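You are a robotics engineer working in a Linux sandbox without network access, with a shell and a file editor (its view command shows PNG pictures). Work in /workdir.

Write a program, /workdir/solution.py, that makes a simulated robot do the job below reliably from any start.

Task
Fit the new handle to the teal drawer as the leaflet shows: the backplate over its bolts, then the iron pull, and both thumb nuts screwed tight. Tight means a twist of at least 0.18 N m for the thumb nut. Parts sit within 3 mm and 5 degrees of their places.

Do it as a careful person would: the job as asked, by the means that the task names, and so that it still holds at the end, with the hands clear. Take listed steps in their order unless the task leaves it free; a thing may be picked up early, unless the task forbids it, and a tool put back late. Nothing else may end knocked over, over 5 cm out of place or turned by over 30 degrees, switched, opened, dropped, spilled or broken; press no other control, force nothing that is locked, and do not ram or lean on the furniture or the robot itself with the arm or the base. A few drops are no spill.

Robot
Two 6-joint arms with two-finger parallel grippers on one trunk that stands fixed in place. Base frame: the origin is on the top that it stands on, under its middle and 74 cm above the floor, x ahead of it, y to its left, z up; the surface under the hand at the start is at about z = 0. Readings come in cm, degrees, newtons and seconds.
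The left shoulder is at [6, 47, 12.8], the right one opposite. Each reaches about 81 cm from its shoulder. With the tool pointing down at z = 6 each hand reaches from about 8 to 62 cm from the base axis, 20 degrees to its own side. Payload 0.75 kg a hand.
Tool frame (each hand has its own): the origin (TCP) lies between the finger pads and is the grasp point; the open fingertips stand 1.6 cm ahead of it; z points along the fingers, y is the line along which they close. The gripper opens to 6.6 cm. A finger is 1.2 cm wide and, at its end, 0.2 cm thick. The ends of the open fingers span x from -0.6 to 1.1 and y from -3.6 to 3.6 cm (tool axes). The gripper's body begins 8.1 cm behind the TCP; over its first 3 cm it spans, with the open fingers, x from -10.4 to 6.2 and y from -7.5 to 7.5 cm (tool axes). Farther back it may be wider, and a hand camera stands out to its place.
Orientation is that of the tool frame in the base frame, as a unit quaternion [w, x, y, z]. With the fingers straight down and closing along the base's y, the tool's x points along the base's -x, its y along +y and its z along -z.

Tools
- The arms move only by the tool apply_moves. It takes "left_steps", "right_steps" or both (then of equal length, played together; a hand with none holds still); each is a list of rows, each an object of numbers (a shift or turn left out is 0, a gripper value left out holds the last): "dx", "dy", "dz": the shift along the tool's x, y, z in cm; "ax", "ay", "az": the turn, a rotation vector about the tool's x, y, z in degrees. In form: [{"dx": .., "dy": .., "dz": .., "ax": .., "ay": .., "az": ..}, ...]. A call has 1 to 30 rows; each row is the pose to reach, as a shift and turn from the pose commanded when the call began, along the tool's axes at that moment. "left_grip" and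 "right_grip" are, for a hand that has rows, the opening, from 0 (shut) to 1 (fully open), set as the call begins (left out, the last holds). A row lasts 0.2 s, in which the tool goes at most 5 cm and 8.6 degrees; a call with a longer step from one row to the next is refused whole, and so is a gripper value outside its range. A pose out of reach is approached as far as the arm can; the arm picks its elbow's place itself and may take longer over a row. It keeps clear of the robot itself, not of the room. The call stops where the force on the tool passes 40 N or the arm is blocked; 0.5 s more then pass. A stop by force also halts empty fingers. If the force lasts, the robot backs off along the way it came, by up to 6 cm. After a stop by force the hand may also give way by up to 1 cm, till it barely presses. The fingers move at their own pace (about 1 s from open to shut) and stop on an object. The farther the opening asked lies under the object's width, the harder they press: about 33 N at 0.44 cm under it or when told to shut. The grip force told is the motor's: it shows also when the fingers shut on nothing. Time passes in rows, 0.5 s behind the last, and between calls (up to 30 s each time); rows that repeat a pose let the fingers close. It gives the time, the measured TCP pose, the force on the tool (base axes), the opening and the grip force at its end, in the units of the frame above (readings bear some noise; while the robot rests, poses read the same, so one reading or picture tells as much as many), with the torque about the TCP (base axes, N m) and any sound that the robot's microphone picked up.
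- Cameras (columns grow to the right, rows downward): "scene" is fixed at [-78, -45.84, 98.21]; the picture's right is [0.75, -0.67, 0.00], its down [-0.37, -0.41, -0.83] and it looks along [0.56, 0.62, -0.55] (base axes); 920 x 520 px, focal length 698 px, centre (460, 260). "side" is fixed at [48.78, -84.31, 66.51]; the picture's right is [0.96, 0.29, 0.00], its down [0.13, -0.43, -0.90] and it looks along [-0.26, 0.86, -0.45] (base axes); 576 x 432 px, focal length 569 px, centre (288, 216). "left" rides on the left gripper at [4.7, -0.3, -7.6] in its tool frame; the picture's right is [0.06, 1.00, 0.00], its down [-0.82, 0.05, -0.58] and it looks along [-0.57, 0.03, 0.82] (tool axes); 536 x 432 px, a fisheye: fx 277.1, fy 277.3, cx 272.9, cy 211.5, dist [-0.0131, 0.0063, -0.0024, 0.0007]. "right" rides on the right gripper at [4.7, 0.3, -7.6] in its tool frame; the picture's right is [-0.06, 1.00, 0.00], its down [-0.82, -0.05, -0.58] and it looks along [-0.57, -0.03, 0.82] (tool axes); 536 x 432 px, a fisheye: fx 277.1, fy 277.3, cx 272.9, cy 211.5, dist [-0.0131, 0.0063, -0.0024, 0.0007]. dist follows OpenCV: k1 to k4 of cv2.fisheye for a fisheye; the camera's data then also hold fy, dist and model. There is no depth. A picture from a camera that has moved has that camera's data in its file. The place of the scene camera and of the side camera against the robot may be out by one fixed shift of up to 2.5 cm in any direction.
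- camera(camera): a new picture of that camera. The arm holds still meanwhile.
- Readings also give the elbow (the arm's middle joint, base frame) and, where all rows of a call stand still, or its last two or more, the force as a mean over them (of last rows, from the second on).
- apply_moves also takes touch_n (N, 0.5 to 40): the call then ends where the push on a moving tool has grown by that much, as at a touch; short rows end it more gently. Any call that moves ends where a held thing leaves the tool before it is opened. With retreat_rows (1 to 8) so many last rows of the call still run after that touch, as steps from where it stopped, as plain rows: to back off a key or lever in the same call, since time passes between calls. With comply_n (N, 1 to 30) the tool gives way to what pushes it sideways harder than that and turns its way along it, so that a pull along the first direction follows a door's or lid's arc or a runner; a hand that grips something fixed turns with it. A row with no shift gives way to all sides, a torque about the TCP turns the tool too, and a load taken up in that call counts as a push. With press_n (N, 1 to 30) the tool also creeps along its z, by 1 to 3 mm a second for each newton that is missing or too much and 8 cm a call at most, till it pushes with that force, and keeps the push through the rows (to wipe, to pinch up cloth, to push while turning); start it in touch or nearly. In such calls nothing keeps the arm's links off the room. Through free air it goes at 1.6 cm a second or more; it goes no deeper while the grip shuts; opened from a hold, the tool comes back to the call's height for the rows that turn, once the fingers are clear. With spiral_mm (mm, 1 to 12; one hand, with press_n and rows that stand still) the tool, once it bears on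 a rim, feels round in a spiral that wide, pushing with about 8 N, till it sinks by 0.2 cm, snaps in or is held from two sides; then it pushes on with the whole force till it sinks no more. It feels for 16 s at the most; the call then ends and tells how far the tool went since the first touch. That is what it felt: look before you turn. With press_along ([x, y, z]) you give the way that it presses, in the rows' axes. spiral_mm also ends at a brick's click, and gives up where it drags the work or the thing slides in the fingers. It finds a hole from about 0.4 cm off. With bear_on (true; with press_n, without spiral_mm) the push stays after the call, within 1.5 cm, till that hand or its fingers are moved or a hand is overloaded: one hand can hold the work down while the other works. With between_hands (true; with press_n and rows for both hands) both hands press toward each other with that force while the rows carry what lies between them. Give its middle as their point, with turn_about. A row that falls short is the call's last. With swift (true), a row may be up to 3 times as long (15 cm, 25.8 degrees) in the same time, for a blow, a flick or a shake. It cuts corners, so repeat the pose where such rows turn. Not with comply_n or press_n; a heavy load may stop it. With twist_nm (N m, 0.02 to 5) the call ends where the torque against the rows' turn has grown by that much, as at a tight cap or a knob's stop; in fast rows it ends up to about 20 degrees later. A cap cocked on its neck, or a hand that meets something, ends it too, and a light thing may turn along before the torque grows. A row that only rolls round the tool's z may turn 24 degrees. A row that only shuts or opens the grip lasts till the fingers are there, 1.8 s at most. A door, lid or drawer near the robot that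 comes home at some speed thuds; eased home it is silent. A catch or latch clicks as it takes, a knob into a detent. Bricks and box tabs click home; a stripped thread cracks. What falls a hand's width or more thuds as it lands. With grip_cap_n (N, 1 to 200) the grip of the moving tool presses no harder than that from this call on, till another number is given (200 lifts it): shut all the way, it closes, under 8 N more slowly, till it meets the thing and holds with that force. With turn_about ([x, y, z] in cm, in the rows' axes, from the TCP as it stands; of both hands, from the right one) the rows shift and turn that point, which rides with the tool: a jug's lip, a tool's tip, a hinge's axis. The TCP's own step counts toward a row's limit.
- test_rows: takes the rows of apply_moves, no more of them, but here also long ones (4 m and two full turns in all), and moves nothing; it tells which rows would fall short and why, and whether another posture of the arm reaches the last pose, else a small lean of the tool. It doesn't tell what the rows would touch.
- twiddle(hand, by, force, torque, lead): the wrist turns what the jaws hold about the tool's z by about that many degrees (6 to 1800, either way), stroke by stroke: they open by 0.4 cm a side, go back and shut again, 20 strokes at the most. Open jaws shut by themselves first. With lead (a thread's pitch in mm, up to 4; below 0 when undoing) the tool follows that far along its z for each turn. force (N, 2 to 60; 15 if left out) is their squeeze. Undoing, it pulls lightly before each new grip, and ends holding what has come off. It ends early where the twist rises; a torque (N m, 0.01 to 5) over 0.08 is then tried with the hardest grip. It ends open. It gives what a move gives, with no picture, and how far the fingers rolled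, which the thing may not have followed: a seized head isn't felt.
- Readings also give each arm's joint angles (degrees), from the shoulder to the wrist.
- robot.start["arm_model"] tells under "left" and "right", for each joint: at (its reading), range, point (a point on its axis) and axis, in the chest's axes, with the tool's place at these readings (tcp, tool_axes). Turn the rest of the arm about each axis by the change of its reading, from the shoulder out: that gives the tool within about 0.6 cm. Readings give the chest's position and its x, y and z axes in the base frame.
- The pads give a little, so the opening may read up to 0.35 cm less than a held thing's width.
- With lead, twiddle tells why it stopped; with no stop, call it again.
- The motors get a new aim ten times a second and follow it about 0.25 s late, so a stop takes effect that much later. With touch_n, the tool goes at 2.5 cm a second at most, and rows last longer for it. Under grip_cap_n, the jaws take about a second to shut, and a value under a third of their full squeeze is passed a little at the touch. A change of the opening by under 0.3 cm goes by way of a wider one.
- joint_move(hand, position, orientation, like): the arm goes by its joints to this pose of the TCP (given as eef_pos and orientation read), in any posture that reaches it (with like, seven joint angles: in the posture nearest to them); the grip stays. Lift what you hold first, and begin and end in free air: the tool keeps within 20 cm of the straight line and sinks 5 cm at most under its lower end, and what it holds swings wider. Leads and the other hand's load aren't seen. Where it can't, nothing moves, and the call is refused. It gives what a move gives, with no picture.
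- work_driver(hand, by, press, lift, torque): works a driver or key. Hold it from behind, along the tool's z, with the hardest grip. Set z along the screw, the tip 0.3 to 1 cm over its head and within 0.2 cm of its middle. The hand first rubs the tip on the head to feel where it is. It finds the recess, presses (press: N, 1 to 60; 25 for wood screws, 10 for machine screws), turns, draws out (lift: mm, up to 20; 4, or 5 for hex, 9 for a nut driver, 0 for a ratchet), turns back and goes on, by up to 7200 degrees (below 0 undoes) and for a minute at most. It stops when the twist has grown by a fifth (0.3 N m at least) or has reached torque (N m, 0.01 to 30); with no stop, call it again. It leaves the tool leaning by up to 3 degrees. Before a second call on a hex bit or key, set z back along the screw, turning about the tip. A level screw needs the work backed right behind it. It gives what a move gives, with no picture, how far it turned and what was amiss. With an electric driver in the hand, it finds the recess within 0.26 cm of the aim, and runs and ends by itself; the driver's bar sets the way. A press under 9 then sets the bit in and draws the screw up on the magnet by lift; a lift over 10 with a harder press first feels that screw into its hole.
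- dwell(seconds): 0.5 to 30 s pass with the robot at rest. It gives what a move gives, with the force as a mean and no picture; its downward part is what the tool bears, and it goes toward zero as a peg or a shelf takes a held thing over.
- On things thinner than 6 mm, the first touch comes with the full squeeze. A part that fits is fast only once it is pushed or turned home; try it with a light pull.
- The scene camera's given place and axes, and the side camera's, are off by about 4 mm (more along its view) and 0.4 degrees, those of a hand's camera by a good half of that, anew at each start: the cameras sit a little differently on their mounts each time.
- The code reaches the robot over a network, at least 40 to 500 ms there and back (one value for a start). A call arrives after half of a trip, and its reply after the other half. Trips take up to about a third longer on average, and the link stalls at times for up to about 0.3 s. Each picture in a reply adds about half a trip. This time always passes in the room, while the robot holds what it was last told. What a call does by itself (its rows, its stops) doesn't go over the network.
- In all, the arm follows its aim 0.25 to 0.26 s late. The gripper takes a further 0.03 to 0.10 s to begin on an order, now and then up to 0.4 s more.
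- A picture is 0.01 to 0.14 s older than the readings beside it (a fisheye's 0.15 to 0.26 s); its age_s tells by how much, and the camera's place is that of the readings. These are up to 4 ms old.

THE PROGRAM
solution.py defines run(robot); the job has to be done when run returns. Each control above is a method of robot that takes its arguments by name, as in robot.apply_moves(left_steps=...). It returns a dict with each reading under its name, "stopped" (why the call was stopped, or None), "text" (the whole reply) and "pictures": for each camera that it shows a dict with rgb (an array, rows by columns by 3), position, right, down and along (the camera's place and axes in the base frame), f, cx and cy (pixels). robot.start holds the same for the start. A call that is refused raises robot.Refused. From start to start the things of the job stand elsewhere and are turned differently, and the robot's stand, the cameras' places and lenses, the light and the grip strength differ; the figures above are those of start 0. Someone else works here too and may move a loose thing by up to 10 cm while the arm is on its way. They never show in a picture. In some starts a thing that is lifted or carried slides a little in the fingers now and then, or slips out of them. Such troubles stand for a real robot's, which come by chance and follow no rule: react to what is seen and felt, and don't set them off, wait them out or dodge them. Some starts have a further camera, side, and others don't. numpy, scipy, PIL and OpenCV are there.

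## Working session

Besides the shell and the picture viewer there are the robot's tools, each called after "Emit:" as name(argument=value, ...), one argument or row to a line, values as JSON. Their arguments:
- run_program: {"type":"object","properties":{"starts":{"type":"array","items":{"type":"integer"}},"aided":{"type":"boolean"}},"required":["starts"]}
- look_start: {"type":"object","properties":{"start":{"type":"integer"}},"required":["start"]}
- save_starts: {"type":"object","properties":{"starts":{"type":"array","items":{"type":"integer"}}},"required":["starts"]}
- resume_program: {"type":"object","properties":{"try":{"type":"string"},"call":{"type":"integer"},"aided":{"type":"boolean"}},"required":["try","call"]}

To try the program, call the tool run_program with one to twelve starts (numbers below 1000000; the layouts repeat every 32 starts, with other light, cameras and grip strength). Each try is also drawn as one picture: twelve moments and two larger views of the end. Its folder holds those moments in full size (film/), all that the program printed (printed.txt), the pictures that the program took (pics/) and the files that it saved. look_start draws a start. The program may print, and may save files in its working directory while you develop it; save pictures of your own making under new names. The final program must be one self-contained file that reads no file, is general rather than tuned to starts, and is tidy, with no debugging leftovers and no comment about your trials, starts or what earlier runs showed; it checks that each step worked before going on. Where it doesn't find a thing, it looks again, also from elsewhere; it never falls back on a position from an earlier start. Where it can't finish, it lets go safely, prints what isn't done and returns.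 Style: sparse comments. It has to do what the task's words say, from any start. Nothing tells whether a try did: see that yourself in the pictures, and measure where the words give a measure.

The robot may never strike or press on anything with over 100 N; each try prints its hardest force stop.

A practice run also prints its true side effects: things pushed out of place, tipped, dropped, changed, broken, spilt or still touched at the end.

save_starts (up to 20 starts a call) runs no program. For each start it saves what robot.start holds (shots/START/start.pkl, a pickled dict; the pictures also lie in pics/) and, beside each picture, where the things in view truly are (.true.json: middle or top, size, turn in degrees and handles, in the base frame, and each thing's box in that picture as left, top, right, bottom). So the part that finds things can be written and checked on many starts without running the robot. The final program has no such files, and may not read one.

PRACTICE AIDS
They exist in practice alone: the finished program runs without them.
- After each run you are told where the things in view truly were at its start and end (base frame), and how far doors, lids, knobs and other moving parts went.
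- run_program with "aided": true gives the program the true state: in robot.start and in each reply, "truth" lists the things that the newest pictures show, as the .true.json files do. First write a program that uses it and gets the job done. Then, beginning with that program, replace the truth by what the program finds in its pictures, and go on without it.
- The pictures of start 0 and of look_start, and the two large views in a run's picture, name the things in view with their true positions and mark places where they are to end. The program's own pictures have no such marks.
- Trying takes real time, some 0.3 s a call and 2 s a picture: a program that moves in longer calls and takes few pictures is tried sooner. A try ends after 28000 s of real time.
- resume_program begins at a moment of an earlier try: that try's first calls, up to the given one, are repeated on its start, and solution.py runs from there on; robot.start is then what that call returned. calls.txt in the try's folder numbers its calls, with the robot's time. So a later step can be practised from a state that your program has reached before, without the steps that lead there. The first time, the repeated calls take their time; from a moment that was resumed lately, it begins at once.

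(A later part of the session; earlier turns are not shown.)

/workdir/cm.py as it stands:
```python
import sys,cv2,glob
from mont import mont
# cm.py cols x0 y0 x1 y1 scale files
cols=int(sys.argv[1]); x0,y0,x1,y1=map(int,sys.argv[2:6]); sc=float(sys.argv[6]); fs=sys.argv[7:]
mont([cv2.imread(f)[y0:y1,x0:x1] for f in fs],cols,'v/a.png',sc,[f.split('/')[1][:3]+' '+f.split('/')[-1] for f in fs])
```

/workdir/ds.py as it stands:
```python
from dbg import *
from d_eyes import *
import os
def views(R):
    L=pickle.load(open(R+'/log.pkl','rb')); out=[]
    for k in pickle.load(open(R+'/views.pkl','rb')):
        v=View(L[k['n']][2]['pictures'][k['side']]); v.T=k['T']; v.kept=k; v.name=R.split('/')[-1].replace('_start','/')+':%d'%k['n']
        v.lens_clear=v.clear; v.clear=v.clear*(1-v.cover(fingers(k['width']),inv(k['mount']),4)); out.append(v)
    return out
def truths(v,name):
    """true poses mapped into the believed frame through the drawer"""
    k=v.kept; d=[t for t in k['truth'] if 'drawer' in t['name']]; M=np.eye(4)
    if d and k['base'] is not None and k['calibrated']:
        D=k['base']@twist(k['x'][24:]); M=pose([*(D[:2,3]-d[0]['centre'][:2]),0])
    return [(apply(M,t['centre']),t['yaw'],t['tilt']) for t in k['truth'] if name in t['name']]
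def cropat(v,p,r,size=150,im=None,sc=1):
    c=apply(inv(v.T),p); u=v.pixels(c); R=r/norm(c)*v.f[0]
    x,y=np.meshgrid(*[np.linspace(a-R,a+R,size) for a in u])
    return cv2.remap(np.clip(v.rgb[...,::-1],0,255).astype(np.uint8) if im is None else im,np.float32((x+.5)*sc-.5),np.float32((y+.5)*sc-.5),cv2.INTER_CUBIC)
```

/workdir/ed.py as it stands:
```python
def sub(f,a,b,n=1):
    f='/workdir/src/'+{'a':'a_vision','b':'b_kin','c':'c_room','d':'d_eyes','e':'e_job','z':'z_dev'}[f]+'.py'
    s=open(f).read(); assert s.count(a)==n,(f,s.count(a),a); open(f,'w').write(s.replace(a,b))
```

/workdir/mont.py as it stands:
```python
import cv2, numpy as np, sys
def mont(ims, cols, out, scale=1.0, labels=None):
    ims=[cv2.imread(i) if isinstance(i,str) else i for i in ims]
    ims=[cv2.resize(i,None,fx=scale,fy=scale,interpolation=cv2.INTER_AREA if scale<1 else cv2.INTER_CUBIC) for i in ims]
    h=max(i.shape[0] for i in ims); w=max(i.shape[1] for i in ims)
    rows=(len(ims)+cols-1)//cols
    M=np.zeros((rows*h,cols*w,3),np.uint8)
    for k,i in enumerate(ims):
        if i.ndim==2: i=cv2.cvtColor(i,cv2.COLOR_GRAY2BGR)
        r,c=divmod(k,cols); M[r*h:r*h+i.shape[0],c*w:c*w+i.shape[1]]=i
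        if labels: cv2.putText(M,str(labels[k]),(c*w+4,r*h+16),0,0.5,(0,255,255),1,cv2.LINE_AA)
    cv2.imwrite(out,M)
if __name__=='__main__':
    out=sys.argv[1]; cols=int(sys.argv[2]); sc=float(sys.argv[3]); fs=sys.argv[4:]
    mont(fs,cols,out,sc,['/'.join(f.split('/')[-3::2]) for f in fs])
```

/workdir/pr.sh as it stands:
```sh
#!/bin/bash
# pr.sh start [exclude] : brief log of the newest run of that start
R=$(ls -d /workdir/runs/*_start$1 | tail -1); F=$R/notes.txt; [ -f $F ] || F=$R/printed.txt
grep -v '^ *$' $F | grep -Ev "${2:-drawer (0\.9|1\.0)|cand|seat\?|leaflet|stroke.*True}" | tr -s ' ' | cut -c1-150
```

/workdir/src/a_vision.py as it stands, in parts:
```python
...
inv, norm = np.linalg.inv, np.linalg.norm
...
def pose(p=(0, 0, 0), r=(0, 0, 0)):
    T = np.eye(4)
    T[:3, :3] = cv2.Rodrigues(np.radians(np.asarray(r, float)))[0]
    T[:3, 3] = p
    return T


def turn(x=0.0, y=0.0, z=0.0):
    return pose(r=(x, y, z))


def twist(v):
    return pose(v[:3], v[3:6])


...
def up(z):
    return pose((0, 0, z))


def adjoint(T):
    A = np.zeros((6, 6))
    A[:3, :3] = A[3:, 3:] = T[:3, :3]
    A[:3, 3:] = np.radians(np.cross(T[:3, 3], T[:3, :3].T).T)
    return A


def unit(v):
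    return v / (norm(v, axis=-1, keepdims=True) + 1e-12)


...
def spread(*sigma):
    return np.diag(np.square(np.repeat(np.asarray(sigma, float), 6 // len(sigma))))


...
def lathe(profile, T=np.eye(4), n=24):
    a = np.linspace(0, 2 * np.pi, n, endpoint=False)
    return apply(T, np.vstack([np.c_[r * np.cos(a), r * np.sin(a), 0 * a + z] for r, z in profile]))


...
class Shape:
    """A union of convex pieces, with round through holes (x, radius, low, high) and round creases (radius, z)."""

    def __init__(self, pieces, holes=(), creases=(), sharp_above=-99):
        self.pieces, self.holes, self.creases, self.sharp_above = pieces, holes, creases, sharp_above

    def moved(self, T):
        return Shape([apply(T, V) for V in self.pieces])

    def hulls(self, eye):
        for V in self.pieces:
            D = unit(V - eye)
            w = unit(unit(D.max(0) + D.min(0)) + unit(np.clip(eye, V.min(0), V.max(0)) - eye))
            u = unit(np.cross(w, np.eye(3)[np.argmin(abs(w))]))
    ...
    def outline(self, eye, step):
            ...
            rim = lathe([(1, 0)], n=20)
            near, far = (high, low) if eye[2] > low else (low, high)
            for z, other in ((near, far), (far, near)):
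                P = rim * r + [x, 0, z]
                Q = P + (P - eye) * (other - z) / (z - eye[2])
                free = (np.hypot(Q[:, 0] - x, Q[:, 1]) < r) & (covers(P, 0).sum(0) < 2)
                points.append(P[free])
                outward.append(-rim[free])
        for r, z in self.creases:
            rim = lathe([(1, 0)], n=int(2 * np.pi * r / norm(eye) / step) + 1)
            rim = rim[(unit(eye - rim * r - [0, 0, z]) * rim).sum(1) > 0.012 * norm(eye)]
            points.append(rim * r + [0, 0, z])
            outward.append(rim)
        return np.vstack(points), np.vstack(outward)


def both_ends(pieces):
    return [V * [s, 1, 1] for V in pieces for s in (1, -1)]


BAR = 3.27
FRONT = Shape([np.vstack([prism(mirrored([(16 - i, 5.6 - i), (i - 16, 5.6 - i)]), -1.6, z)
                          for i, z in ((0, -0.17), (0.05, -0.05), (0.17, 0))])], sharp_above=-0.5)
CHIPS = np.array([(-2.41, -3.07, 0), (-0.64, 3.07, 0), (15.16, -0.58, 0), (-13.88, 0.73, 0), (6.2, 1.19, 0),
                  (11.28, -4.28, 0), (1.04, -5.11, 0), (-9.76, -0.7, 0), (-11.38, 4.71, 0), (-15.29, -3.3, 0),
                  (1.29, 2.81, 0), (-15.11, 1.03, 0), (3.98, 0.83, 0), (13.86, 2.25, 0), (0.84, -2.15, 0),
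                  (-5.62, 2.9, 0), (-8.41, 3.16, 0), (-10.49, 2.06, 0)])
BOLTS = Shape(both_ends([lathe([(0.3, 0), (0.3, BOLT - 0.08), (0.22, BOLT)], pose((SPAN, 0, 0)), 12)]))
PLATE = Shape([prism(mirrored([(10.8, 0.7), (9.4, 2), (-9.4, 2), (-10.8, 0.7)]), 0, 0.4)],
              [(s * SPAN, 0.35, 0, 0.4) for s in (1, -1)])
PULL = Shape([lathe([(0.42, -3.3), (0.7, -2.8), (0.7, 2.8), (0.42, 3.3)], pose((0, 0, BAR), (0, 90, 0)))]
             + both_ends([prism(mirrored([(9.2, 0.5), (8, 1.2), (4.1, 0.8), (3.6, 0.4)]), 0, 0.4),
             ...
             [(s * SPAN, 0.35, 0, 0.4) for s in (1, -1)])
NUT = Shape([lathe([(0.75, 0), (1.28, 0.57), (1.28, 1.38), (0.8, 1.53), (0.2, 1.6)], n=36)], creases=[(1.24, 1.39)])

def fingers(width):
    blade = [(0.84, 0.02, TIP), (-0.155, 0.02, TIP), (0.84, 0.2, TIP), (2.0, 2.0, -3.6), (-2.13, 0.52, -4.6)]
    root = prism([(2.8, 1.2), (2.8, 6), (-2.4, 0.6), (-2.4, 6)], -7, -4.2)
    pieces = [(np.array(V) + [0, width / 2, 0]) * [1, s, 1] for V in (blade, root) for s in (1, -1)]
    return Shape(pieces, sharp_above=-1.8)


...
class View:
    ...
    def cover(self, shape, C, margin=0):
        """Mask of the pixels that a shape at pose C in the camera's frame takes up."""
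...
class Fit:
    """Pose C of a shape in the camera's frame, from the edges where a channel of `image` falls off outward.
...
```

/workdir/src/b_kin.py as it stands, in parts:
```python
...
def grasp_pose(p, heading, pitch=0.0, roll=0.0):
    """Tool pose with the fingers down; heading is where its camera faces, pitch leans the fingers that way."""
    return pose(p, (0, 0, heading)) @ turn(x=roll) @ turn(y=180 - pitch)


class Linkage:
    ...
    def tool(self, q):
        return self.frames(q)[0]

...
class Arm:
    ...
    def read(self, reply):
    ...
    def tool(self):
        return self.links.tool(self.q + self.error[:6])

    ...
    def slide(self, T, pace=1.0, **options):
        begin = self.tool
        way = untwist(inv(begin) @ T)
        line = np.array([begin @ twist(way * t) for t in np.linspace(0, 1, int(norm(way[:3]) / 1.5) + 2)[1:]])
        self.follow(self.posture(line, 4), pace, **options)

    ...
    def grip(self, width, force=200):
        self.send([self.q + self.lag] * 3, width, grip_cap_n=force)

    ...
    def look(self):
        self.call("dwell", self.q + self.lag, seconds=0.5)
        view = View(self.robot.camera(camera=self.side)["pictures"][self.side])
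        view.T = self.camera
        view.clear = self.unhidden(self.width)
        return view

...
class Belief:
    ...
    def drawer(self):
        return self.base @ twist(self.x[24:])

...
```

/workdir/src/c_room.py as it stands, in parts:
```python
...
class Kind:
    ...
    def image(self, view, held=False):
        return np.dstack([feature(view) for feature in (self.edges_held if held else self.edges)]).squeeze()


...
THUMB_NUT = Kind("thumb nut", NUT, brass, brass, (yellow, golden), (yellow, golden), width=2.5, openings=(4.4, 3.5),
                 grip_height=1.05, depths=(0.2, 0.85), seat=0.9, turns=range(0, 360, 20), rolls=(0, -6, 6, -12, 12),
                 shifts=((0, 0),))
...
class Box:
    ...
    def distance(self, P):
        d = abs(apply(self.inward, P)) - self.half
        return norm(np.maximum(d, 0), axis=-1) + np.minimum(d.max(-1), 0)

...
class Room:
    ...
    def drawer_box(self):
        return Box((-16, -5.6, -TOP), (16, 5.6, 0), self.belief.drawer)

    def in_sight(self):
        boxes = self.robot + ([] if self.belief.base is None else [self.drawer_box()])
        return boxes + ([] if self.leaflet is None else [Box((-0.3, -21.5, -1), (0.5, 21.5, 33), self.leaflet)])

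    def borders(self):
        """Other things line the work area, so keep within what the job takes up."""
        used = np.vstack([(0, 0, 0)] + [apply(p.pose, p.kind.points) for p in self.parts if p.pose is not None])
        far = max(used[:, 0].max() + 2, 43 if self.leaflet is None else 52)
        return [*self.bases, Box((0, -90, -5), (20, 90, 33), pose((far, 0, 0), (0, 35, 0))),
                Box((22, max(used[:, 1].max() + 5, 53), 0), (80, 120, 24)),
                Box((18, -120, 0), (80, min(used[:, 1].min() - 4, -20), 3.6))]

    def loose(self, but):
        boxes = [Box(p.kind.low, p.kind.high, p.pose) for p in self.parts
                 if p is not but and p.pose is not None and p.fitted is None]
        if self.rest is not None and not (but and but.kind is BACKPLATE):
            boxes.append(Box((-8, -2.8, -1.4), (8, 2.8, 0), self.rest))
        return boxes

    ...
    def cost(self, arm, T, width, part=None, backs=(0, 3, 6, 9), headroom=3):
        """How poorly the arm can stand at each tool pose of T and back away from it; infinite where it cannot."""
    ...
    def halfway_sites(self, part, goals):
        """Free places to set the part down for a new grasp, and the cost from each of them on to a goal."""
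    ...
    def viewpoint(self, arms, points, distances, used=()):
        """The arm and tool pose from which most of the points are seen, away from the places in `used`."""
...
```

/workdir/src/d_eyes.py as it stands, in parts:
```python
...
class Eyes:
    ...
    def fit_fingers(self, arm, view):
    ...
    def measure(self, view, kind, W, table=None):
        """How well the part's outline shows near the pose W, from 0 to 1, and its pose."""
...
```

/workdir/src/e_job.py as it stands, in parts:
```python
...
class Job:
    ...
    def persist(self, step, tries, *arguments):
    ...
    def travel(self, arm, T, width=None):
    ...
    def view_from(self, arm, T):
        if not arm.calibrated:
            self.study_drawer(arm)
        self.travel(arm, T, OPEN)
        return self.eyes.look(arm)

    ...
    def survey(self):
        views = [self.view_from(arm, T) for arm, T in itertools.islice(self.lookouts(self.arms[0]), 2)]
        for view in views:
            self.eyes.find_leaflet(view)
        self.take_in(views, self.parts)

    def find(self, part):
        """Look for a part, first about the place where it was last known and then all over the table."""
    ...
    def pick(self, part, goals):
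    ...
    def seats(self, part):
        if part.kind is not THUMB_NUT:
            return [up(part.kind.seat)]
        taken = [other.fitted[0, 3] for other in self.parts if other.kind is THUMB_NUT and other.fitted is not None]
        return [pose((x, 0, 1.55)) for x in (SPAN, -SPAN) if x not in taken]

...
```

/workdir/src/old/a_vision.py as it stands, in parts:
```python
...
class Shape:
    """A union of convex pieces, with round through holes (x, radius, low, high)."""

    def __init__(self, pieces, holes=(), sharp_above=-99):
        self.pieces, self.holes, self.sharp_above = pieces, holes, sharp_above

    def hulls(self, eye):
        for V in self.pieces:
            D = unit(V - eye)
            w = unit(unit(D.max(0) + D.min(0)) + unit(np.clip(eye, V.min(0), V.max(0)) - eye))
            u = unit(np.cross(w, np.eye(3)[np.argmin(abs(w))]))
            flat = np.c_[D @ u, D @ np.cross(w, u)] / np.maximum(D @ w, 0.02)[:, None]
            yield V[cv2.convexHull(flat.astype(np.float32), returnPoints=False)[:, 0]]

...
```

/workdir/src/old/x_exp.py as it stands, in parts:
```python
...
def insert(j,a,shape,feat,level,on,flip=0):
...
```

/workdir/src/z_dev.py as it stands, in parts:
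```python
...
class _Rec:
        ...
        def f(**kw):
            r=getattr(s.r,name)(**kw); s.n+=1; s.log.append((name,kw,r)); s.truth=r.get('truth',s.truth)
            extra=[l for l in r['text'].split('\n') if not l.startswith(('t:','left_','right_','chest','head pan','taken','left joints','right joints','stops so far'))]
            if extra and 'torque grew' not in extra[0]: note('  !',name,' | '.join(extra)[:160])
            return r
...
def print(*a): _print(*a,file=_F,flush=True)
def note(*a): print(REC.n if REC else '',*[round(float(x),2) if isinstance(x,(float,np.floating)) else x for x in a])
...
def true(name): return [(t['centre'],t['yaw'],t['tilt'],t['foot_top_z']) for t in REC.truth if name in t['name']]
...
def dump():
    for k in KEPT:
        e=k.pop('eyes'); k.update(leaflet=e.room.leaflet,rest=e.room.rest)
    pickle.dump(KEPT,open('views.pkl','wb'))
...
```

View /workdir/v/a.png

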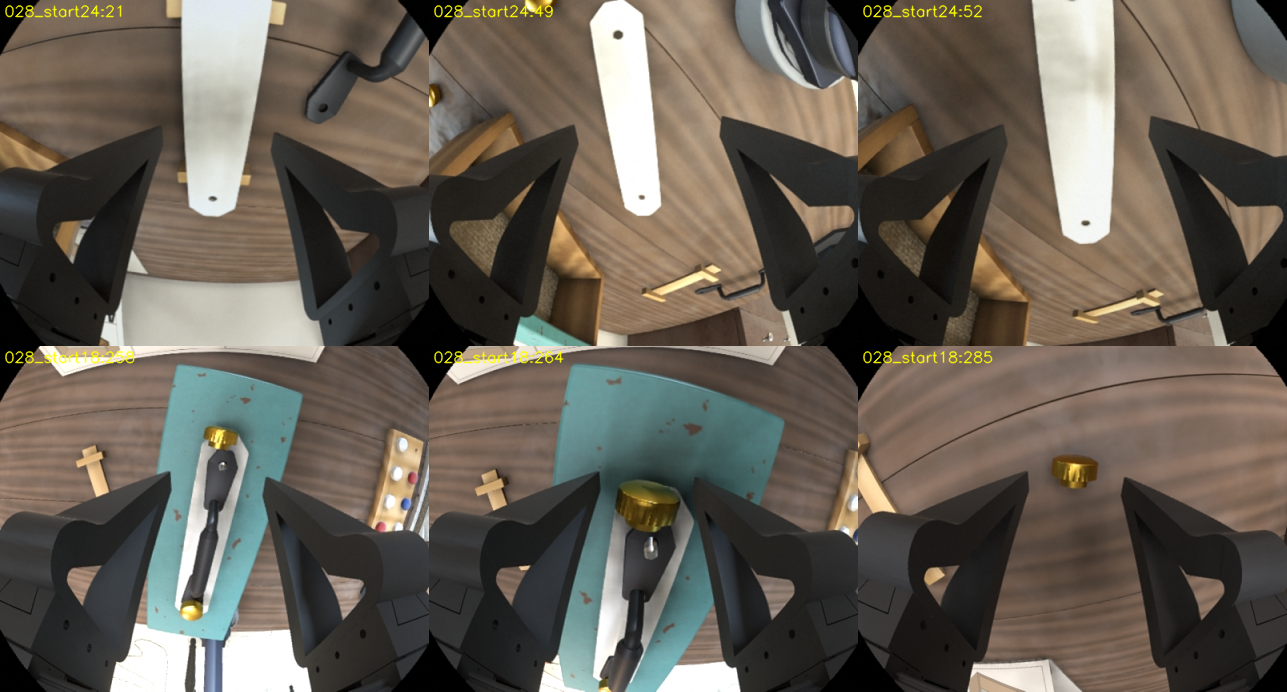

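```bash
cd /workdir && cat > t32.py <<'E'
import re,glob,sys,numpy as np
num=lambda s:[float(x) for x in re.findall(r'-?\d+\.?\d*',s)]
for R in sorted(sum([glob.glob(f'runs/{int(a):03d}_*') for a in sys.argv[1:]],[])):
    g=h=None;prev=None
    for l in open(R+'/notes.txt'):
        if 'grasped' in l: g=num(l)[2:8]
        if ' held ' in l and '^^^' not in l and '!' not in l and 'Trying' not in l: h=num(l)[1:9]
        if ' holes ' in l:
            a=num(l.split(']')[0])[1:]
            if len(a)!=3: continue
            lag=num(l.split(']')[1])[0]
            zs=[float(z) for z in re.findall(r', ([\d.]+)\]',l)]
            if not zs: continue
            tz=max(zs)-15.75
            if a[2]<2.1 and prev: print(f"{R[5:8]}_{R[14:]:2} xy {a[0]:5.2f} {a[1]:5.2f} z {a[2]:.2f} true {tz:.2f} bias {prev[0]-prev[1]:5.2f} {a[2]-tz:5.2f} dhold {h[2]-g[0]:5.2f} {h[4]-g[2]:5.2f} sw {h[1]:5.2f} lag {lag}")
            prev=(a[2],tz)
E
python3 t32.py 24 27 28
```

```text
024_10 xy -0.06  0.00 z 1.49 true 1.55 bias -0.10 -0.06 dhold  0.19 -0.03 sw -0.11 lag -0.69
024_10 xy  0.02 -0.02 z 1.47 true 1.55 bias -0.07 -0.08 dhold  0.01 -0.06 sw -0.01 lag -1.39
024_11 xy -0.14  0.06 z 1.61 true 1.55 bias  0.02  0.06 dhold -0.07  0.13 sw  0.03 lag -0.24
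024_11 xy -0.15 -0.11 z 1.72 true 1.95 bias  0.06 -0.23 dhold  0.37 -0.27 sw -0.26 lag -2.71
024_11 xy -0.05 -0.10 z 1.61 true 1.85 bias -0.23 -0.24 dhold  0.38 -0.27 sw -0.26 lag -1.62
024_12 xy -0.01 -0.08 z 1.53 true 1.85 bias -0.29 -0.32 dhold  0.15 -0.21 sw -0.15 lag -2.2
024_13 xy  0.04  0.03 z 1.39 true 1.55 bias -0.10 -0.16 dhold  0.15 -0.25 sw -0.18 lag -1.72
024_13 xy  0.20 -0.12 z 1.98 true 1.95 bias  0.04  0.03 dhold -0.07  0.20 sw  0.07 lag 0.73
024_13 xy -0.04 -0.01 z 1.58 true 1.55 bias  0.10  0.03 dhold -0.08  0.20 sw  0.06 lag -1.21
024_14 xy -0.07  0.01 z 1.56 true 1.55 bias  0.01  0.01 dhold -0.06  0.01 sw  0.03 lag -1.5
024_14 xy  0.17 -0.01 z 1.73 true 1.55 bias  0.19  0.18 dhold -0.05  0.33 sw  0.10 lag -0.22
024_8  xy  0.09  0.04 z 1.59 true 1.55 bias  0.01  0.04 dhold -0.06  0.06 sw  0.05 lag -0.6
024_8  xy  0.00  0.02 z 1.40 true 1.55 bias -0.07 -0.15 dhold -0.05  0.02 sw  0.03 lag -0.32
024_9  xy -0.12  0.04 z 1.58 true 1.55 bias  0.01  0.03 dhold -0.15  0.05 sw  0.08 lag -0.43
024_9  xy -0.01 -0.04 z 1.65 true 1.75 bias -0.15 -0.10 dhold  0.15  0.06 sw -0.06 lag -1.69
027_12 xy  0.00 -0.07 z 1.56 true 1.85 bias -0.21 -0.29 dhold  0.19 -0.21 sw -0.16 lag -1.78
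027_12 xy  0.04  0.02 z 1.42 true 1.55 bias -0.24 -0.13 dhold  0.15 -0.14 sw -0.11 lag -0.23
027_17 xy  0.06 -0.06 z 1.60 true 1.55 bias  0.00  0.05 dhold -0.05  0.13 sw  0.07 lag -1.67
027_17 xy -0.12 -0.02 z 1.60 true 1.55 bias  0.01  0.05 dhold -0.13  0.15 sw  0.02 lag -0.4
027_23 xy -0.02 -0.03 z 1.49 true 1.55 bias -0.01 -0.06 dhold  0.09  0.04 sw -0.03 lag -0.71
027_31 xy -0.09  0.05 z 1.60 true 1.55 bias -0.01  0.05 dhold -0.02  0.25 sw  0.11 lag -0.27
027_31 xy  0.05 -0.02 z 1.49 true 1.55 bias  0.04 -0.06 dhold  0.01 -0.19 sw -0.06 lag -1.1
027_4  xy -0.04  0.00 z 1.56 true 1.55 bias  0.01  0.01 dhold  0.01  0.03 sw  0.04 lag -1.49
028_15 xy -0.11  0.11 z 1.73 true 1.55 bias  0.11  0.18 dhold -0.07  0.12 sw  0.08 lag 0.04
028_16 xy -0.17  0.08 z 1.65 true 1.55 bias  0.05  0.10 dhold -0.06 -0.07 sw -0.04 lag -0.75
028_16 xy -0.00  0.03 z 1.60 true 1.55 bias  0.06  0.05 dhold  0.32 -0.55 sw -0.40 lag -1.67
028_18 xy -0.03  0.02 z 1.60 true 1.55 bias  0.02  0.05 dhold -0.02  0.10 sw  0.08 lag -2.14
028_18 xy -0.18 -0.00 z 1.64 true 1.95 bias -0.32 -0.31 dhold  0.14 -0.17 sw -0.14 lag -1.59
028_19 xy -0.09 -0.07 z 1.57 true 2.05 bias -0.39 -0.48 dhold -0.08 -0.42 sw -0.13 lag -1.8
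028_21 xy  0.08  0.11 z 1.55 true 1.95 bias -0.43 -0.40 dhold  0.24 -0.31 sw -0.23 lag -1.71
028_21 xy -0.06  0.08 z 1.49 true 1.85 bias -0.38 -0.36 dhold  0.23 -0.22 sw -0.17 lag -1.25
028_21 xy -0.06  0.03 z 1.62 true 1.55 bias  0.10  0.07 dhold  0.04  0.03 sw -0.01 lag -0.41
028_22 xy -0.04  0.04 z 1.55 true 1.55 bias  0.08 -0.00 dhold  0.00  0.10 sw  0.03 lag -1.77
028_22 xy  0.06  0.02 z 1.60 true 1.55 bias  0.03  0.05 dhold  0.05  0.17 sw  0.04 lag -0.3
028_24 xy -0.14  0.02 z 1.61 true 1.55 bias  0.05  0.06 dhold -0.08  0.16 sw  0.06 lag -1.14
028_24 xy  0.08 -0.04 z 1.63 true 1.55 bias  0.09  0.08 dhold -0.07 -0.27 sw -0.09 lag -0.41
028_25 xy -0.04  0.01 z 1.59 true 1.65 bias -0.01 -0.06 dhold -0.08  0.02 sw  0.04 lag -1.31
028_25 xy -0.09  0.04 z 1.56 true 1.55 bias  0.03  0.01 dhold -0.19  0.02 sw  0.14 lag -0.68
028_26 xy  0.05 -0.14 z 1.50 true 1.85 bias -0.40 -0.35 dhold  0.17 -0.27 sw -0.15 lag -1.85
028_26 xy -0.05 -0.03 z 1.54 true 1.65 bias -0.18 -0.11 dhold  0.09 -0.14 sw -0.08 lag -0.23
028_27 xy -0.01 -0.15 z 1.69 true 1.65 bias  0.08  0.04 dhold -0.15  0.20 sw -0.02 lag -0.6
028_27 xy  0.02 -0.07 z 1.61 true 1.85 bias -0.14 -0.24 dhold  0.15 -0.09 sw -0.11 lag 0.24
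028_28 xy -0.01 -0.02 z 1.58 true 1.55 bias  0.03  0.03 dhold  0.01  0.24 sw  0.09 lag -2.36
028_28 xy -0.08  0.03 z 1.62 true 1.55 bias  0.06  0.07 dhold -0.07  0.03 sw  0.02 lag -1.45
028_30 xy -0.02 -0.02 z 1.56 true 1.55 bias  0.02  0.01 dhold -0.10  0.10 sw  0.11 lag -1.53
028_30 xy -0.05  0.01 z 1.63 true 1.75 bias -0.03 -0.12 dhold -0.01 -0.06 sw -0.01 lag -0.39
```

```bash
cd /workdir && f() { n=$(grep -E "holes \[[^]]{5,22}\]" runs/$1/notes.txt | sed -n "$2p" | cut -d' ' -f1); ls runs/$1/d$(printf %03d $n)_*drawer.jpg | head -1; }; python3 cm.py 3 310 170 510 350 2.2 $(f 028_start18 5) $(f 028_start26 1) $(f 028_start21 1) $(f 028_start19 1) $(f 028_start22 1) $(f 028_start16 3)
```

```text
ls: cannot access 'runs/028_start18/d000_*drawer.jpg': No such file or directory
```

View /workdir/v/a.png

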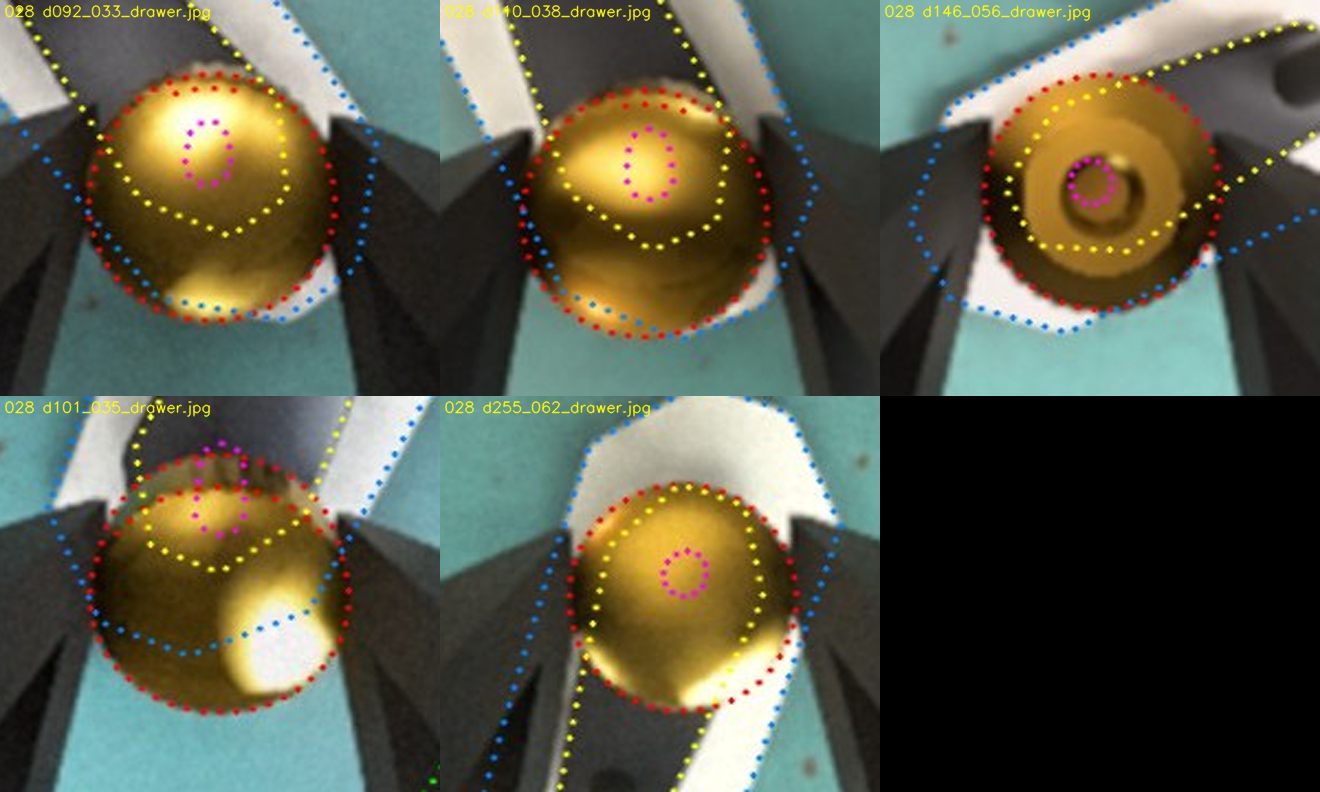

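```bash
cd /workdir && cat t20.py | head -30; cat > t33.py <<'E'
# cache held-nut views with the logged offsets
import re,glob,sys,pickle,numpy as np
num=lambda s:[float(x) for x in re.findall(r'-?\d+\.?\d*',s)]
out=[]
for R in sorted(sum([glob.glob(f'runs/{int(a):03d}_*') for a in sys.argv[1:]],[])):
    try: L=pickle.load(open(R+'/log.pkl','rb')); V={v['n']:v for v in pickle.load(open(R+'/views.pkl','rb'))}
    except Exception: continue
    for l in open(R+'/notes.txt'):
        if ' held ' in l and '^^^' not in l and '!' not in l and 'Trying' not in l: h=num(l)[3:9]
        if ' holes ' in l:
            n,*a=num(l.split(']')[0]); n=int(n)
            zs=[float(z) for z in re.findall(r', ([\d.]+)\]',l)]
            if len(a)!=3 or not zs: continue
            v=V[n]; out.append(dict(R=R[5:],n=n,pic=L[n][2]['pictures'][v['side']],v={k:v[k] for k in('T','mount','width','hold','taken','base','x')},off=a,tz=max(zs)-15.75,h=h))
pickle.dump(out,open('held.pkl','wb')); print(len(out))
E
python3 t33.py 23 24 27 28
cat > t34.py <<'E'
import sys,pickle; sys.path.insert(0,'src')
from d_eyes import *
np.set_printoptions(precision=3,suppress=True,linewidth=200)
D=pickle.load(open('held.pkl','rb'))
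def ev(tag,shape=NUT,give=(0.25,0.08,0.4,3,4,1),img=None,reaches=(14,8,4,2,2)):
    E=[];S=[]
    for d in D:
        v=d['v']; view=View(d['pic']); view.T=v['T']; view.clear=view.clear*(1-view.cover(fingers(v['width']),inv(v['mount']),4))
        A=adjoint(inv(v['taken'])); c=inv(v['mount'])
        fit=Fit(view,shape,(img or (lambda w:THUMB_NUT.image(w,True)))(view),c@v['taken'],A@spread(*give)@A.T,reaches,step=2.5,begin=c@v['taken'])
        old=inv(turn(y=180))@twist(np.array(d['h'])); R=(inv(v['base']@twist(v['x'][24:]))@v['T']@c)[:3,:3]
        off=d['off']+R@((v['mount']@fit.C)[:3,3]-old[:3,3])
        E.append([*off[:2],off[2]-d['tz'],d['tz']<1.7,*(R.T@(off*[1,1,0]))[:2]]); S.append(fit.share)
    E=np.array(E); i=E[:,3]>0
    print(f'{tag:22}','z',np.percentile(E[:,2],[2,10,50,90,98]),'lat mean',E[i,4:].mean(0),'sd',E[i,4:].std(0),'share',np.percentile(S,[2,10,50]))
if __name__=='__main__':
    ev('now')
    DOME=Shape([lathe([(1.26,1.36),(1.26,1.39),(0.8,1.53),(0.2,1.6)],n=36)])
    ev('dome',DOME)
    ev('dome tight',DOME,(0.15,0.08,0.2,2,3,1))
    ev('now tight',NUT,(0.15,0.08,0.2,2,3,1))
E
python3 t34.py
```

```text
from ds import *
import d_eyes, types, time
from e_job import Job
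def rebuild(R,v,L=None):
    L=L or pickle.load(open(R+'/log.pkl','rb')); k=v.kept
    job=Job(types.SimpleNamespace(start=L[0][2],Refused=KeyError))
    b=job.belief; b.x[:]=k['x']; b.P=k['P'].copy(); b.base=k['base']
    arm=[a for a in job.arms if a.side==k['side']][0]; arm.q=k['q']; arm.width=k['width']; arm.calibrated=k['calibrated']; arm.finger_fits=3
    for p,(P,F) in zip(job.parts,k['parts']): p.pose,p.fitted=P,F
    job.room.leaflet,job.room.rest=k['leaflet'],k['rest']; job.arm=arm
    if k['load']:
        arm.load=[p for p in job.parts if p.kind.name==k['load'] and p.fitted is None][0]; arm.hold,arm.taken,arm.settled=k['hold'],k['taken'],k['taken']
    v.T=arm.camera
    return job,arm
if __name__=='__main__':
    ims=[]
    for s,ns in eval(sys.argv[2]):
        R=f"runs/{sys.argv[1]}_start{s}"
        for v in views(R):
            if v.kept['n'] in ns:
                job,arm=rebuild(R,v); out=[]
                d_eyes.note=lambda *a: print(v.name,*a[:6],a[6].round(1))
                d_eyes.show=lambda t,v,items: out.append(draw(v,items,1))
                t=time.time()
                try: job.eyes.follow_drawer(arm,v)
                except Trouble as e: print('TROUBLE',e)
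                print(round(time.time()-t,1),'s',arm.error[:6]); ims.append(out[-1])
    ims+=[0*ims[0]]*(6-len(ims)); cv2.imwrite("v/a.png",np.vstack([np.hstack(ims[:3]),np.hstack(ims[3:6])]))
99
now                    z [-0.334 -0.214  0.011  0.097  0.175] lat mean [0.04  0.007] sd [0.071 0.031] share [0.706 0.782 0.92 ]
dome                   z [-0.118 -0.063  0.055  0.334  0.559] lat mean [0.064 0.012] sd [0.124 0.037] share [0.777 0.833 0.962]
dome tight             z [-0.104 -0.079  0.014  0.139  0.248] lat mean [0.01  0.006] sd [0.059 0.032] share [0.727 0.8   0.927]
now tight              z [-0.258 -0.154 -0.008  0.107  0.193] lat mean [0.032 0.006] sd [0.062 0.029] share [0.683 0.763 0.918]
```

```bash
cd /workdir && python3 - <<'E'
from ed import sub
sub('a','''        for r, z in self.creases:
            rim = lathe([(1, 0)], n=int(2 * np.pi * r / norm(eye) / step) + 1)
            rim = rim[(unit(eye - rim * r - [0, 0, z]) * rim).sum(1) > 0.012 * norm(eye)]
            points.append(rim * r + [0, 0, z])
            outward.append(rim)
        return np.vstack(points), np.vstack(outward)
''','''        return np.vstack(points), np.vstack(outward)


class Domed(Shape):
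    """A shiny round part: the edge of its dome shows well, but a wall seen at a glancing angle does not."""
    G = 0.33  #LOG

    def outline(self, eye, step):
        def facing(P):
            return (unit(eye - P) * unit(P * [1, 1, 0])).sum(1)

        P, outward = super().outline(eye, step)
        if eye[2] < 2:
            return P, outward
        edge = lathe([(1.24, 1.39)], n=int(7.8 / norm(eye) / step) + 1)
        edge, plain = edge[facing(edge) > 0.04], (facing(P) < 0.04) | (facing(P) > self.G) | (unit(eye)[2] < 0.7)
        return np.vstack([P[plain], edge]), np.vstack([outward[plain], unit(edge * [1, 1, 0])])
''')
sub('a','''    """A union of convex pieces, with round through holes (x, radius, low, high) and round creases (radius, z)."""

    def __init__(self, pieces, holes=(), creases=(), sharp_above=-99):
        self.pieces, self.holes, self.creases, self.sharp_above = pieces, holes, creases, sharp_above
''','''    """A union of convex pieces, with round through holes (x, radius, low, high)."""

    def __init__(self, pieces, holes=(), sharp_above=-99):
        self.pieces, self.holes, self.sharp_above = pieces, holes, sharp_above
''')
sub('a','''NUT = Shape([lathe([(0.75, 0), (1.28, 0.57), (1.28, 1.38), (0.8, 1.53), (0.2, 1.6)], n=36)], creases=[(1.24, 1.39)])''','''NUT = Domed([lathe([(0.75, 0), (1.28, 0.57), (1.28, 1.38), (0.8, 1.53), (0.2, 1.6)], n=36)])''')
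E
cat > t35.py <<'E'
from t34 import *
for g in (0.2,0.3,0.4):
    Domed.G=g
    ev(f'G{g}'); ev(f'G{g} mid',NUT,(0.18,0.08,0.3,2.5,3.5,1)); ev(f'G{g} tight',NUT,(0.12,0.08,0.2,2,3,1))
E
python3 t35.py; python3 - <<'E'
import json,glob
for s in (19,21):
    print([ (f.split('/')[-1]) for f in sorted(glob.glob(f'/workdir/runs/028_start{s}/pics/*.png'))][18:60:1].__repr__().replace("', '"," ").replace('.png',''))
print(json.load(open(sorted(glob.glob('/workdir/runs/028_start21/pics/*.json'))[20])).keys())
E
```

```text
G0.2                   z [-0.209 -0.133  0.028  0.111  0.181] lat mean [0.044 0.009] sd [0.073 0.031] share [0.758 0.85  0.932]
G0.2 mid               z [-0.179 -0.113  0.014  0.115  0.166] lat mean [0.04  0.008] sd [0.07 0.03] share [0.798 0.833 0.932]
G0.2 tight             z [-0.147 -0.101 -0.004  0.118  0.192] lat mean [0.033 0.006] sd [0.061 0.029] share [0.748 0.843 0.932]
G0.3                   z [-0.209 -0.133  0.023  0.108  0.21 ] lat mean [0.042 0.009] sd [0.073 0.033] share [0.758 0.829 0.93 ]
G0.3 mid               z [-0.179 -0.113  0.015  0.121  0.184] lat mean [0.04  0.008] sd [0.072 0.033] share [0.795 0.827 0.93 ]
G0.3 tight             z [-0.147 -0.101 -0.004  0.121  0.199] lat mean [0.033 0.006] sd [0.065 0.032] share [0.748 0.821 0.922]
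G0.4                   z [-0.209 -0.133 -0.011  0.213  0.485] lat mean [0.043 0.01 ] sd [0.095 0.036] share [0.749 0.81  0.942]
G0.4 mid               z [-0.179 -0.113 -0.021  0.138  0.203] lat mean [0.019 0.008] sd [0.066 0.033] share [0.749 0.811 0.939]
G0.4 tight             z [-0.147 -0.11  -0.031  0.124  0.226] lat mean [0.012 0.006] sd [0.06  0.032] share [0.714 0.785 0.922]
['063_left 067_left 075_left 078_left 087_left 093_left 099_right 102_right 106_right 109_right 113_right 116_right 120_right 128_right 131_right 135_right 138_right 145_right 153_left 156_left 159_left 172_left 175_left 180_left 186_left 189_left 219_left']
['073_left 076_left 090_left 096_left 104_right 109_right 113_right 116_right 120_right 129_right 132_right 136_right 146_left 150_left 155_right 158_right 162_right 169_right 172_right 179_right 189_left 192_left 223_left 248_left 283_left 293_left 301_right 304_right 307_right 310_right 326_left 330_left 333_left 336_left 339_left 342_left 354_right 360_left 363_left 366_left 373_left 376_left']
dict_keys(['position', 'right', 'down', 'along', 'f', 'cx', 'cy', 'fy', 'dist', 'model', 'age_s'])
```

```bash
cd /workdir && python3 - <<'E'
from ed import sub
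sub('a','''    G = 0.33  #LOG
''','')
sub('a','self.G','0.28')
sub('d','(0.25, 0.08, 0.4, 3, 4, 1) if','(0.18, 0.08, 0.3, 2.5, 3.5, 1) if')
E
sed -i 's/^if __name__/    return E\nif __name__/' t34.py; cat > t35.py <<'E'
from t34 import *
E=ev('mid',NUT,(0.18,0.08,0.3,2.5,3.5,1))
r=sorted((round(e[2]+d['tz'],2),round(d['tz'],2),round(e[4],2),round(e[5],2)) for e,d in zip(E,D) if d['tz']<2.1)
print(' '.join(f'{a}/{b}({c},{e})' for a,b,c,e in r if a>1.6 or b>1.7))
E
python3 t35.py; P=runs/028_start; python3 mont.py v/a.png 3 0.8 ${P}19/pics/128_right.png ${P}19/pics/131_right.png ${P}19/pics/135_right.png ${P}21/pics/155_right.png ${P}21/pics/158_right.png ${P}21/pics/293_left.png
```

```text
mid                    z [-0.179 -0.113  0.016  0.119  0.168] lat mean [0.039 0.008] sd [0.072 0.032] share [0.798 0.833 0.926]
1.61/1.55(0.05,-0.0) 1.61/1.55(0.07,0.0) 1.61/1.55(0.07,0.0) 1.61/1.55(0.13,0.02) 1.62/1.55(0.08,0.03) 1.62/1.55(0.15,0.03) 1.64/1.55(0.04,-0.06) 1.64/1.75(-0.04,-0.01) 1.64/1.85(0.05,-0.05) 1.65/1.55(0.11,0.01) 1.66/1.55(0.1,0.04) 1.66/1.75(-0.02,0.04) 1.67/1.55(0.21,0.02) 1.67/1.65(0.07,0.12) 1.69/1.55(0.05,-0.01) 1.69/1.55(0.12,0.07) 1.71/1.55(0.01,-0.02) 1.72/1.55(0.15,0.0) 1.76/1.85(0.01,-0.07) 1.78/1.85(0.05,-0.03) 1.86/1.95(0.19,0.06) 1.87/1.85(0.1,0.14) 1.88/1.85(0.1,0.13) 1.94/1.95(0.25,0.09) 1.95/1.85(0.08,0.21) 1.95/1.95(-0.16,-0.19) 2.05/1.95(-0.01,0.25) 2.28/2.05(0.01,-0.06)
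```

View /workdir/v/a.png

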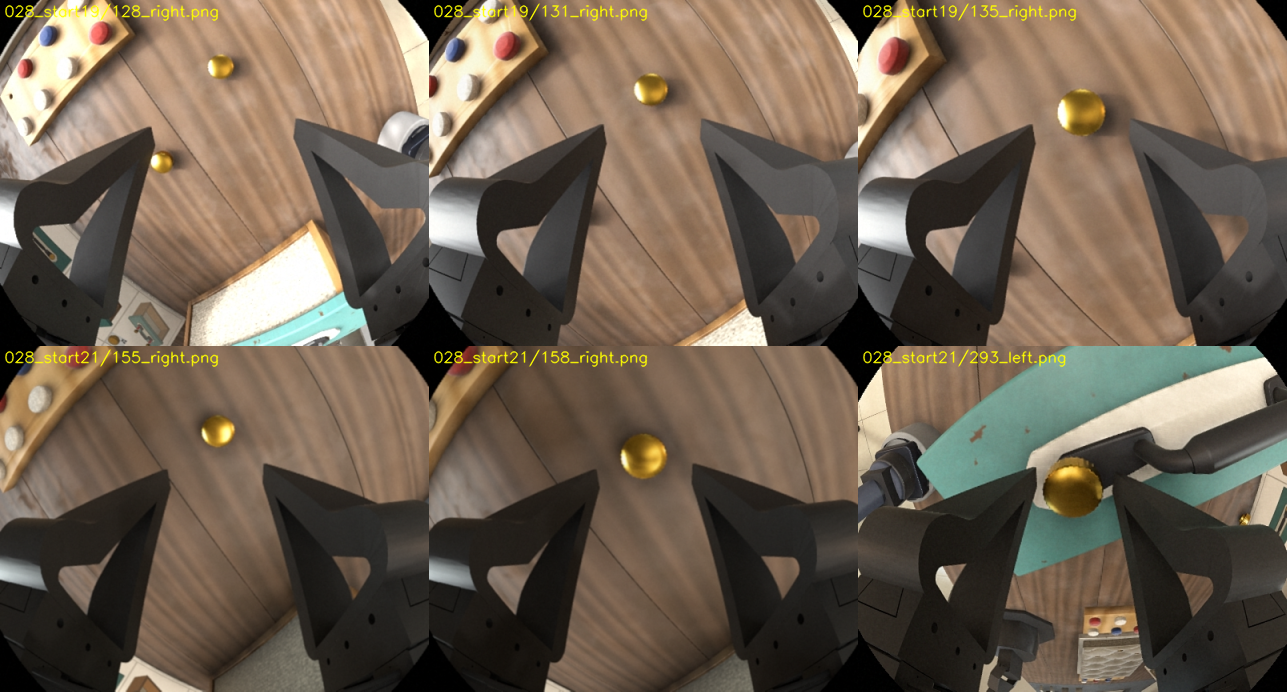

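```bash
cd /workdir && ./pr.sh 19 | awk '$1>117 && $1<165' | cut -c1-120 | head -30;  ls runs/028_start19/d1[2-4]*part.jpg runs/028_start21/d1[2-9]*part.jpg runs/028_start21/d2[89]*part.jpg | cut -d/ -f2,3 | tr '\n' ' '; python3 cm.py 5 280 60 540 340 1 runs/028_start19/d1[2-4]*part.jpg runs/028_start21/d1[2-9]*part.jpg runs/028_start21/d2[89]*part.jpg
```

```text
120 on bolt 0.0 0.0 [0. 0. 1.2 0. 0. 0. ]
120 on bolt 0.22 0.03 [-0.03 0. 0.77 -0.03 -0.17 0. ]
120 plan thumb nut 3.52 left [ 0.26 0.45 1.6 -12.56 21.75 59.09] 4.4
126 part thumb nut 1.0 [-0.16 -0.12 -0.01 -0.03 0.02 0. ]
129 part thumb nut 1.0 [-0.08 0.02 -0.01 0.02 -0.01 -0. ]
132 part thumb nut 1.0 [-0.04 0.01 0.01 -0.01 0.02 -0. ]
138 grasped 2.48 [ 0.33 0.01 -1.76 13.18 -22.05 -59.26]
138 way out [0.61 1.1 2.73]
139 site [ 22.72 9.73 16.5 -0. -0.01 -165.77]
143 held 1.0 -0.14 [ 0.26 0.01 -2.18 13.28 -21.81 -59.33]
146 held 0.98 -0.13 [ 0.26 0.04 -2.16 13.5 -21.81 -59.35]
146 drawer 0.86 322 6 3 False [-0.03 0.01 0.02 -0.04 0.16 -0.01]
146 holes [ 0.07 -0.04 3.26] 0.1 [([23.3, 9.4, 19.4], -90.0, 179)]
151 held 1.0 -0.13 [ 0.25 0.02 -2.18 13.1 -21.95 -59.24]
151 drawer 0.88 321 5 3 False [0. 0. 0.02 0.04 0.09 0.08]
151 holes [-0.09 -0.07 1.57] -1.8 [([23.1, 9.3, 17.8], -90.0, 179)]
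153 screw left 0 -130 130 -20.1
156 on bolt 0.75 -0.34 [-0.07 -0.14 1.36 0.55 0.34 0. ]
159 on bolt 0.76 -0.14 [-0.07 -0.11 1.52 0.38 0.37 0. ]
028_start19/d126_052_part.jpg 028_start19/d129_053_part.jpg 028_start19/d132_054_part.jpg 028_start21/d129_045_part.jpg 028_start21/d132_046_part.jpg 028_start21/d135_047_part.jpg 028_start21/d283_079_part.jpg 028_start21/d286_081_part.jpg 028_start21/d289_083_part.jpg 028_start21/d292_088_part.jpg 028_start21/d295_091_part.jpg 028_start21/d298_094_part.jpg 
```

View /workdir/v/a.png

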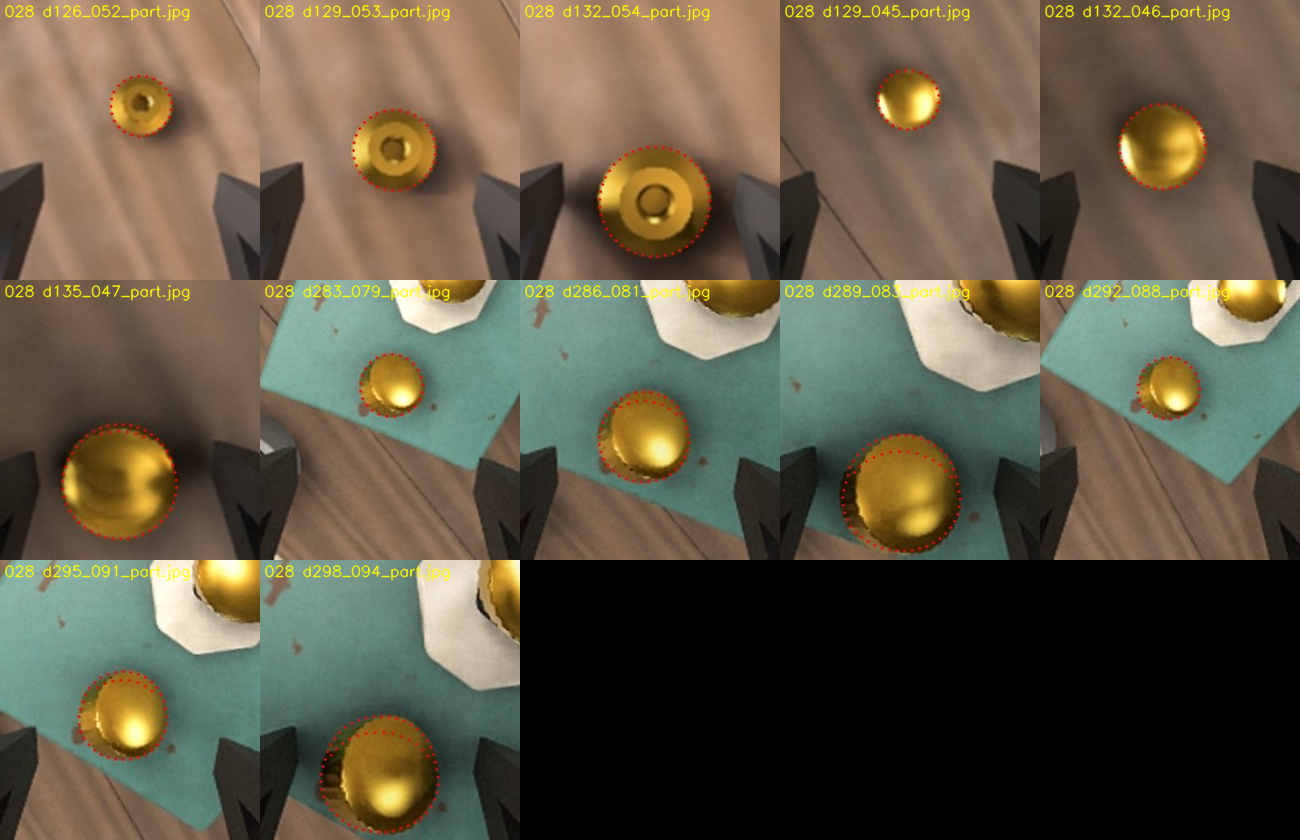

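```bash
cd /workdir && python3 -c "
import pickle
L=pickle.load(open('runs/028_start18/log.pkl','rb'))
print([t for t in L[285][2]['truth'] if 'thumb' in t['name']][-1])"; cat build.sh; cat > src/x2.py <<'E'
def run(robot):
    job=Job(robot); rng=np.random.default_rng(int(abs(robot.start['left_eef_pos'][0])*1000))
    for arm in job.arms: job.eyes.fit_fingers(arm, arm.lens)
    job.persist(job.find_drawer, 3, map(View, robot.start["pictures"].values())); job.survey()
    def spill(part,name,lean,height):
        sites,onward=job.room.halfway_sites(part,[job.belief.drawer@s for s in job.seats(part)])
        sites=[s for s in sites if s[2,3]<1]
        free=[min(b.distance(s[:3,3]) for b in job.room.in_sight()+job.room.borders()+job.room.loose(part)) for s in sites]
        sites=[sites[i] for i in np.argsort(free)[-4:]]
        job.pick(part,sites); arm=job.arm
        T=np.array([grasp_pose(sites[-1][:3,3]+[0,0,height],h,*lean) for h in range(0,360,15)])
        c=job.room.cost(arm,T,4,part)+rng.random(len(T))*3
        job.travel(arm,T[c.argmin()]); arm.load=None; arm.grip(4.4); arm.slide(up(4)@arm.tool)
        part.pose,part.last=None,arm.tool[:3,3]
    def locate(part,name):
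        if part.pose is None:
            p=min((np.array(t[0]) for t in true(name)),key=lambda p:norm(p[:2]-part.last[:2]))
            job.view_from(*job.room.viewpoint([job.arm],p*[1,1,0]+lathe([(7,0),(3,0)],n=10),(24,30,38)))
            t=min(true(name),key=lambda t:norm(np.array(t[0])[:2]-part.last[:2])); note('>>',t)
            part.pose=pose((*t[0][:2],0),(0,0,t[1]*(name!='thumb')))
    def look_again(part): job.eyes.look(job.arm); p=min((np.array(t[0]) for t in true('thumb')),key=lambda p:norm(p[:2]-part.pose[:2,3])); q,W=job.eyes.measure(job.arm.look(),part.kind,part.pose); part.pose=W
    part=min(job.parts[2:],key=lambda p:1e9 if p.pose is None else -job.room.drawer_box().distance(p.pose[:3,3]))
    if part.pose is None: job.find(part)
    for i in range(8):
        try:
            locate(part,'thumb'); spill(part,'thumb',(rng.choice([-35,35]),rng.uniform(-15,15)),rng.uniform(5,9))
        except Trouble as e: note('^^^',e); job.arm.load=None; job.arm.read(robot.dwell(seconds=0.5))
    part=job.parts[1]
    if part.pose is None: job.find(part)
    job.persist(spill,3,part,'iron pull',(0,48),6); locate(part,'iron pull')
    used=[]
    for d in ((34,40),(18,22),(14,18),(12,16)):
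        v=job.view_from(*job.room.viewpoint([job.arm],part.pose[:3,3]+lathe([(4,0),(2,0)],n=10),d,used)); used.append(v.T[:3,3])
E
./build.sh src/a_vision.py src/b_kin.py src/c_room.py src/d_eyes.py src/e_job.py src/x2.py src/z_dev.py && echo ok
```

```text
{'name': 'thumb nut', 'centre': [25.8, 37.7, 1.3], 'size': [2.6, 2.6, 1.6], 'yaw': -112.0, 'tilt': 90, 'foot_top_z': [0.0, 2.6]}
#!/bin/bash
cd /workdir; cat "$@" | grep -v '#DEV' > solution.py; python3 -c "import ast;ast.parse(open('solution.py').read())"
ok
```

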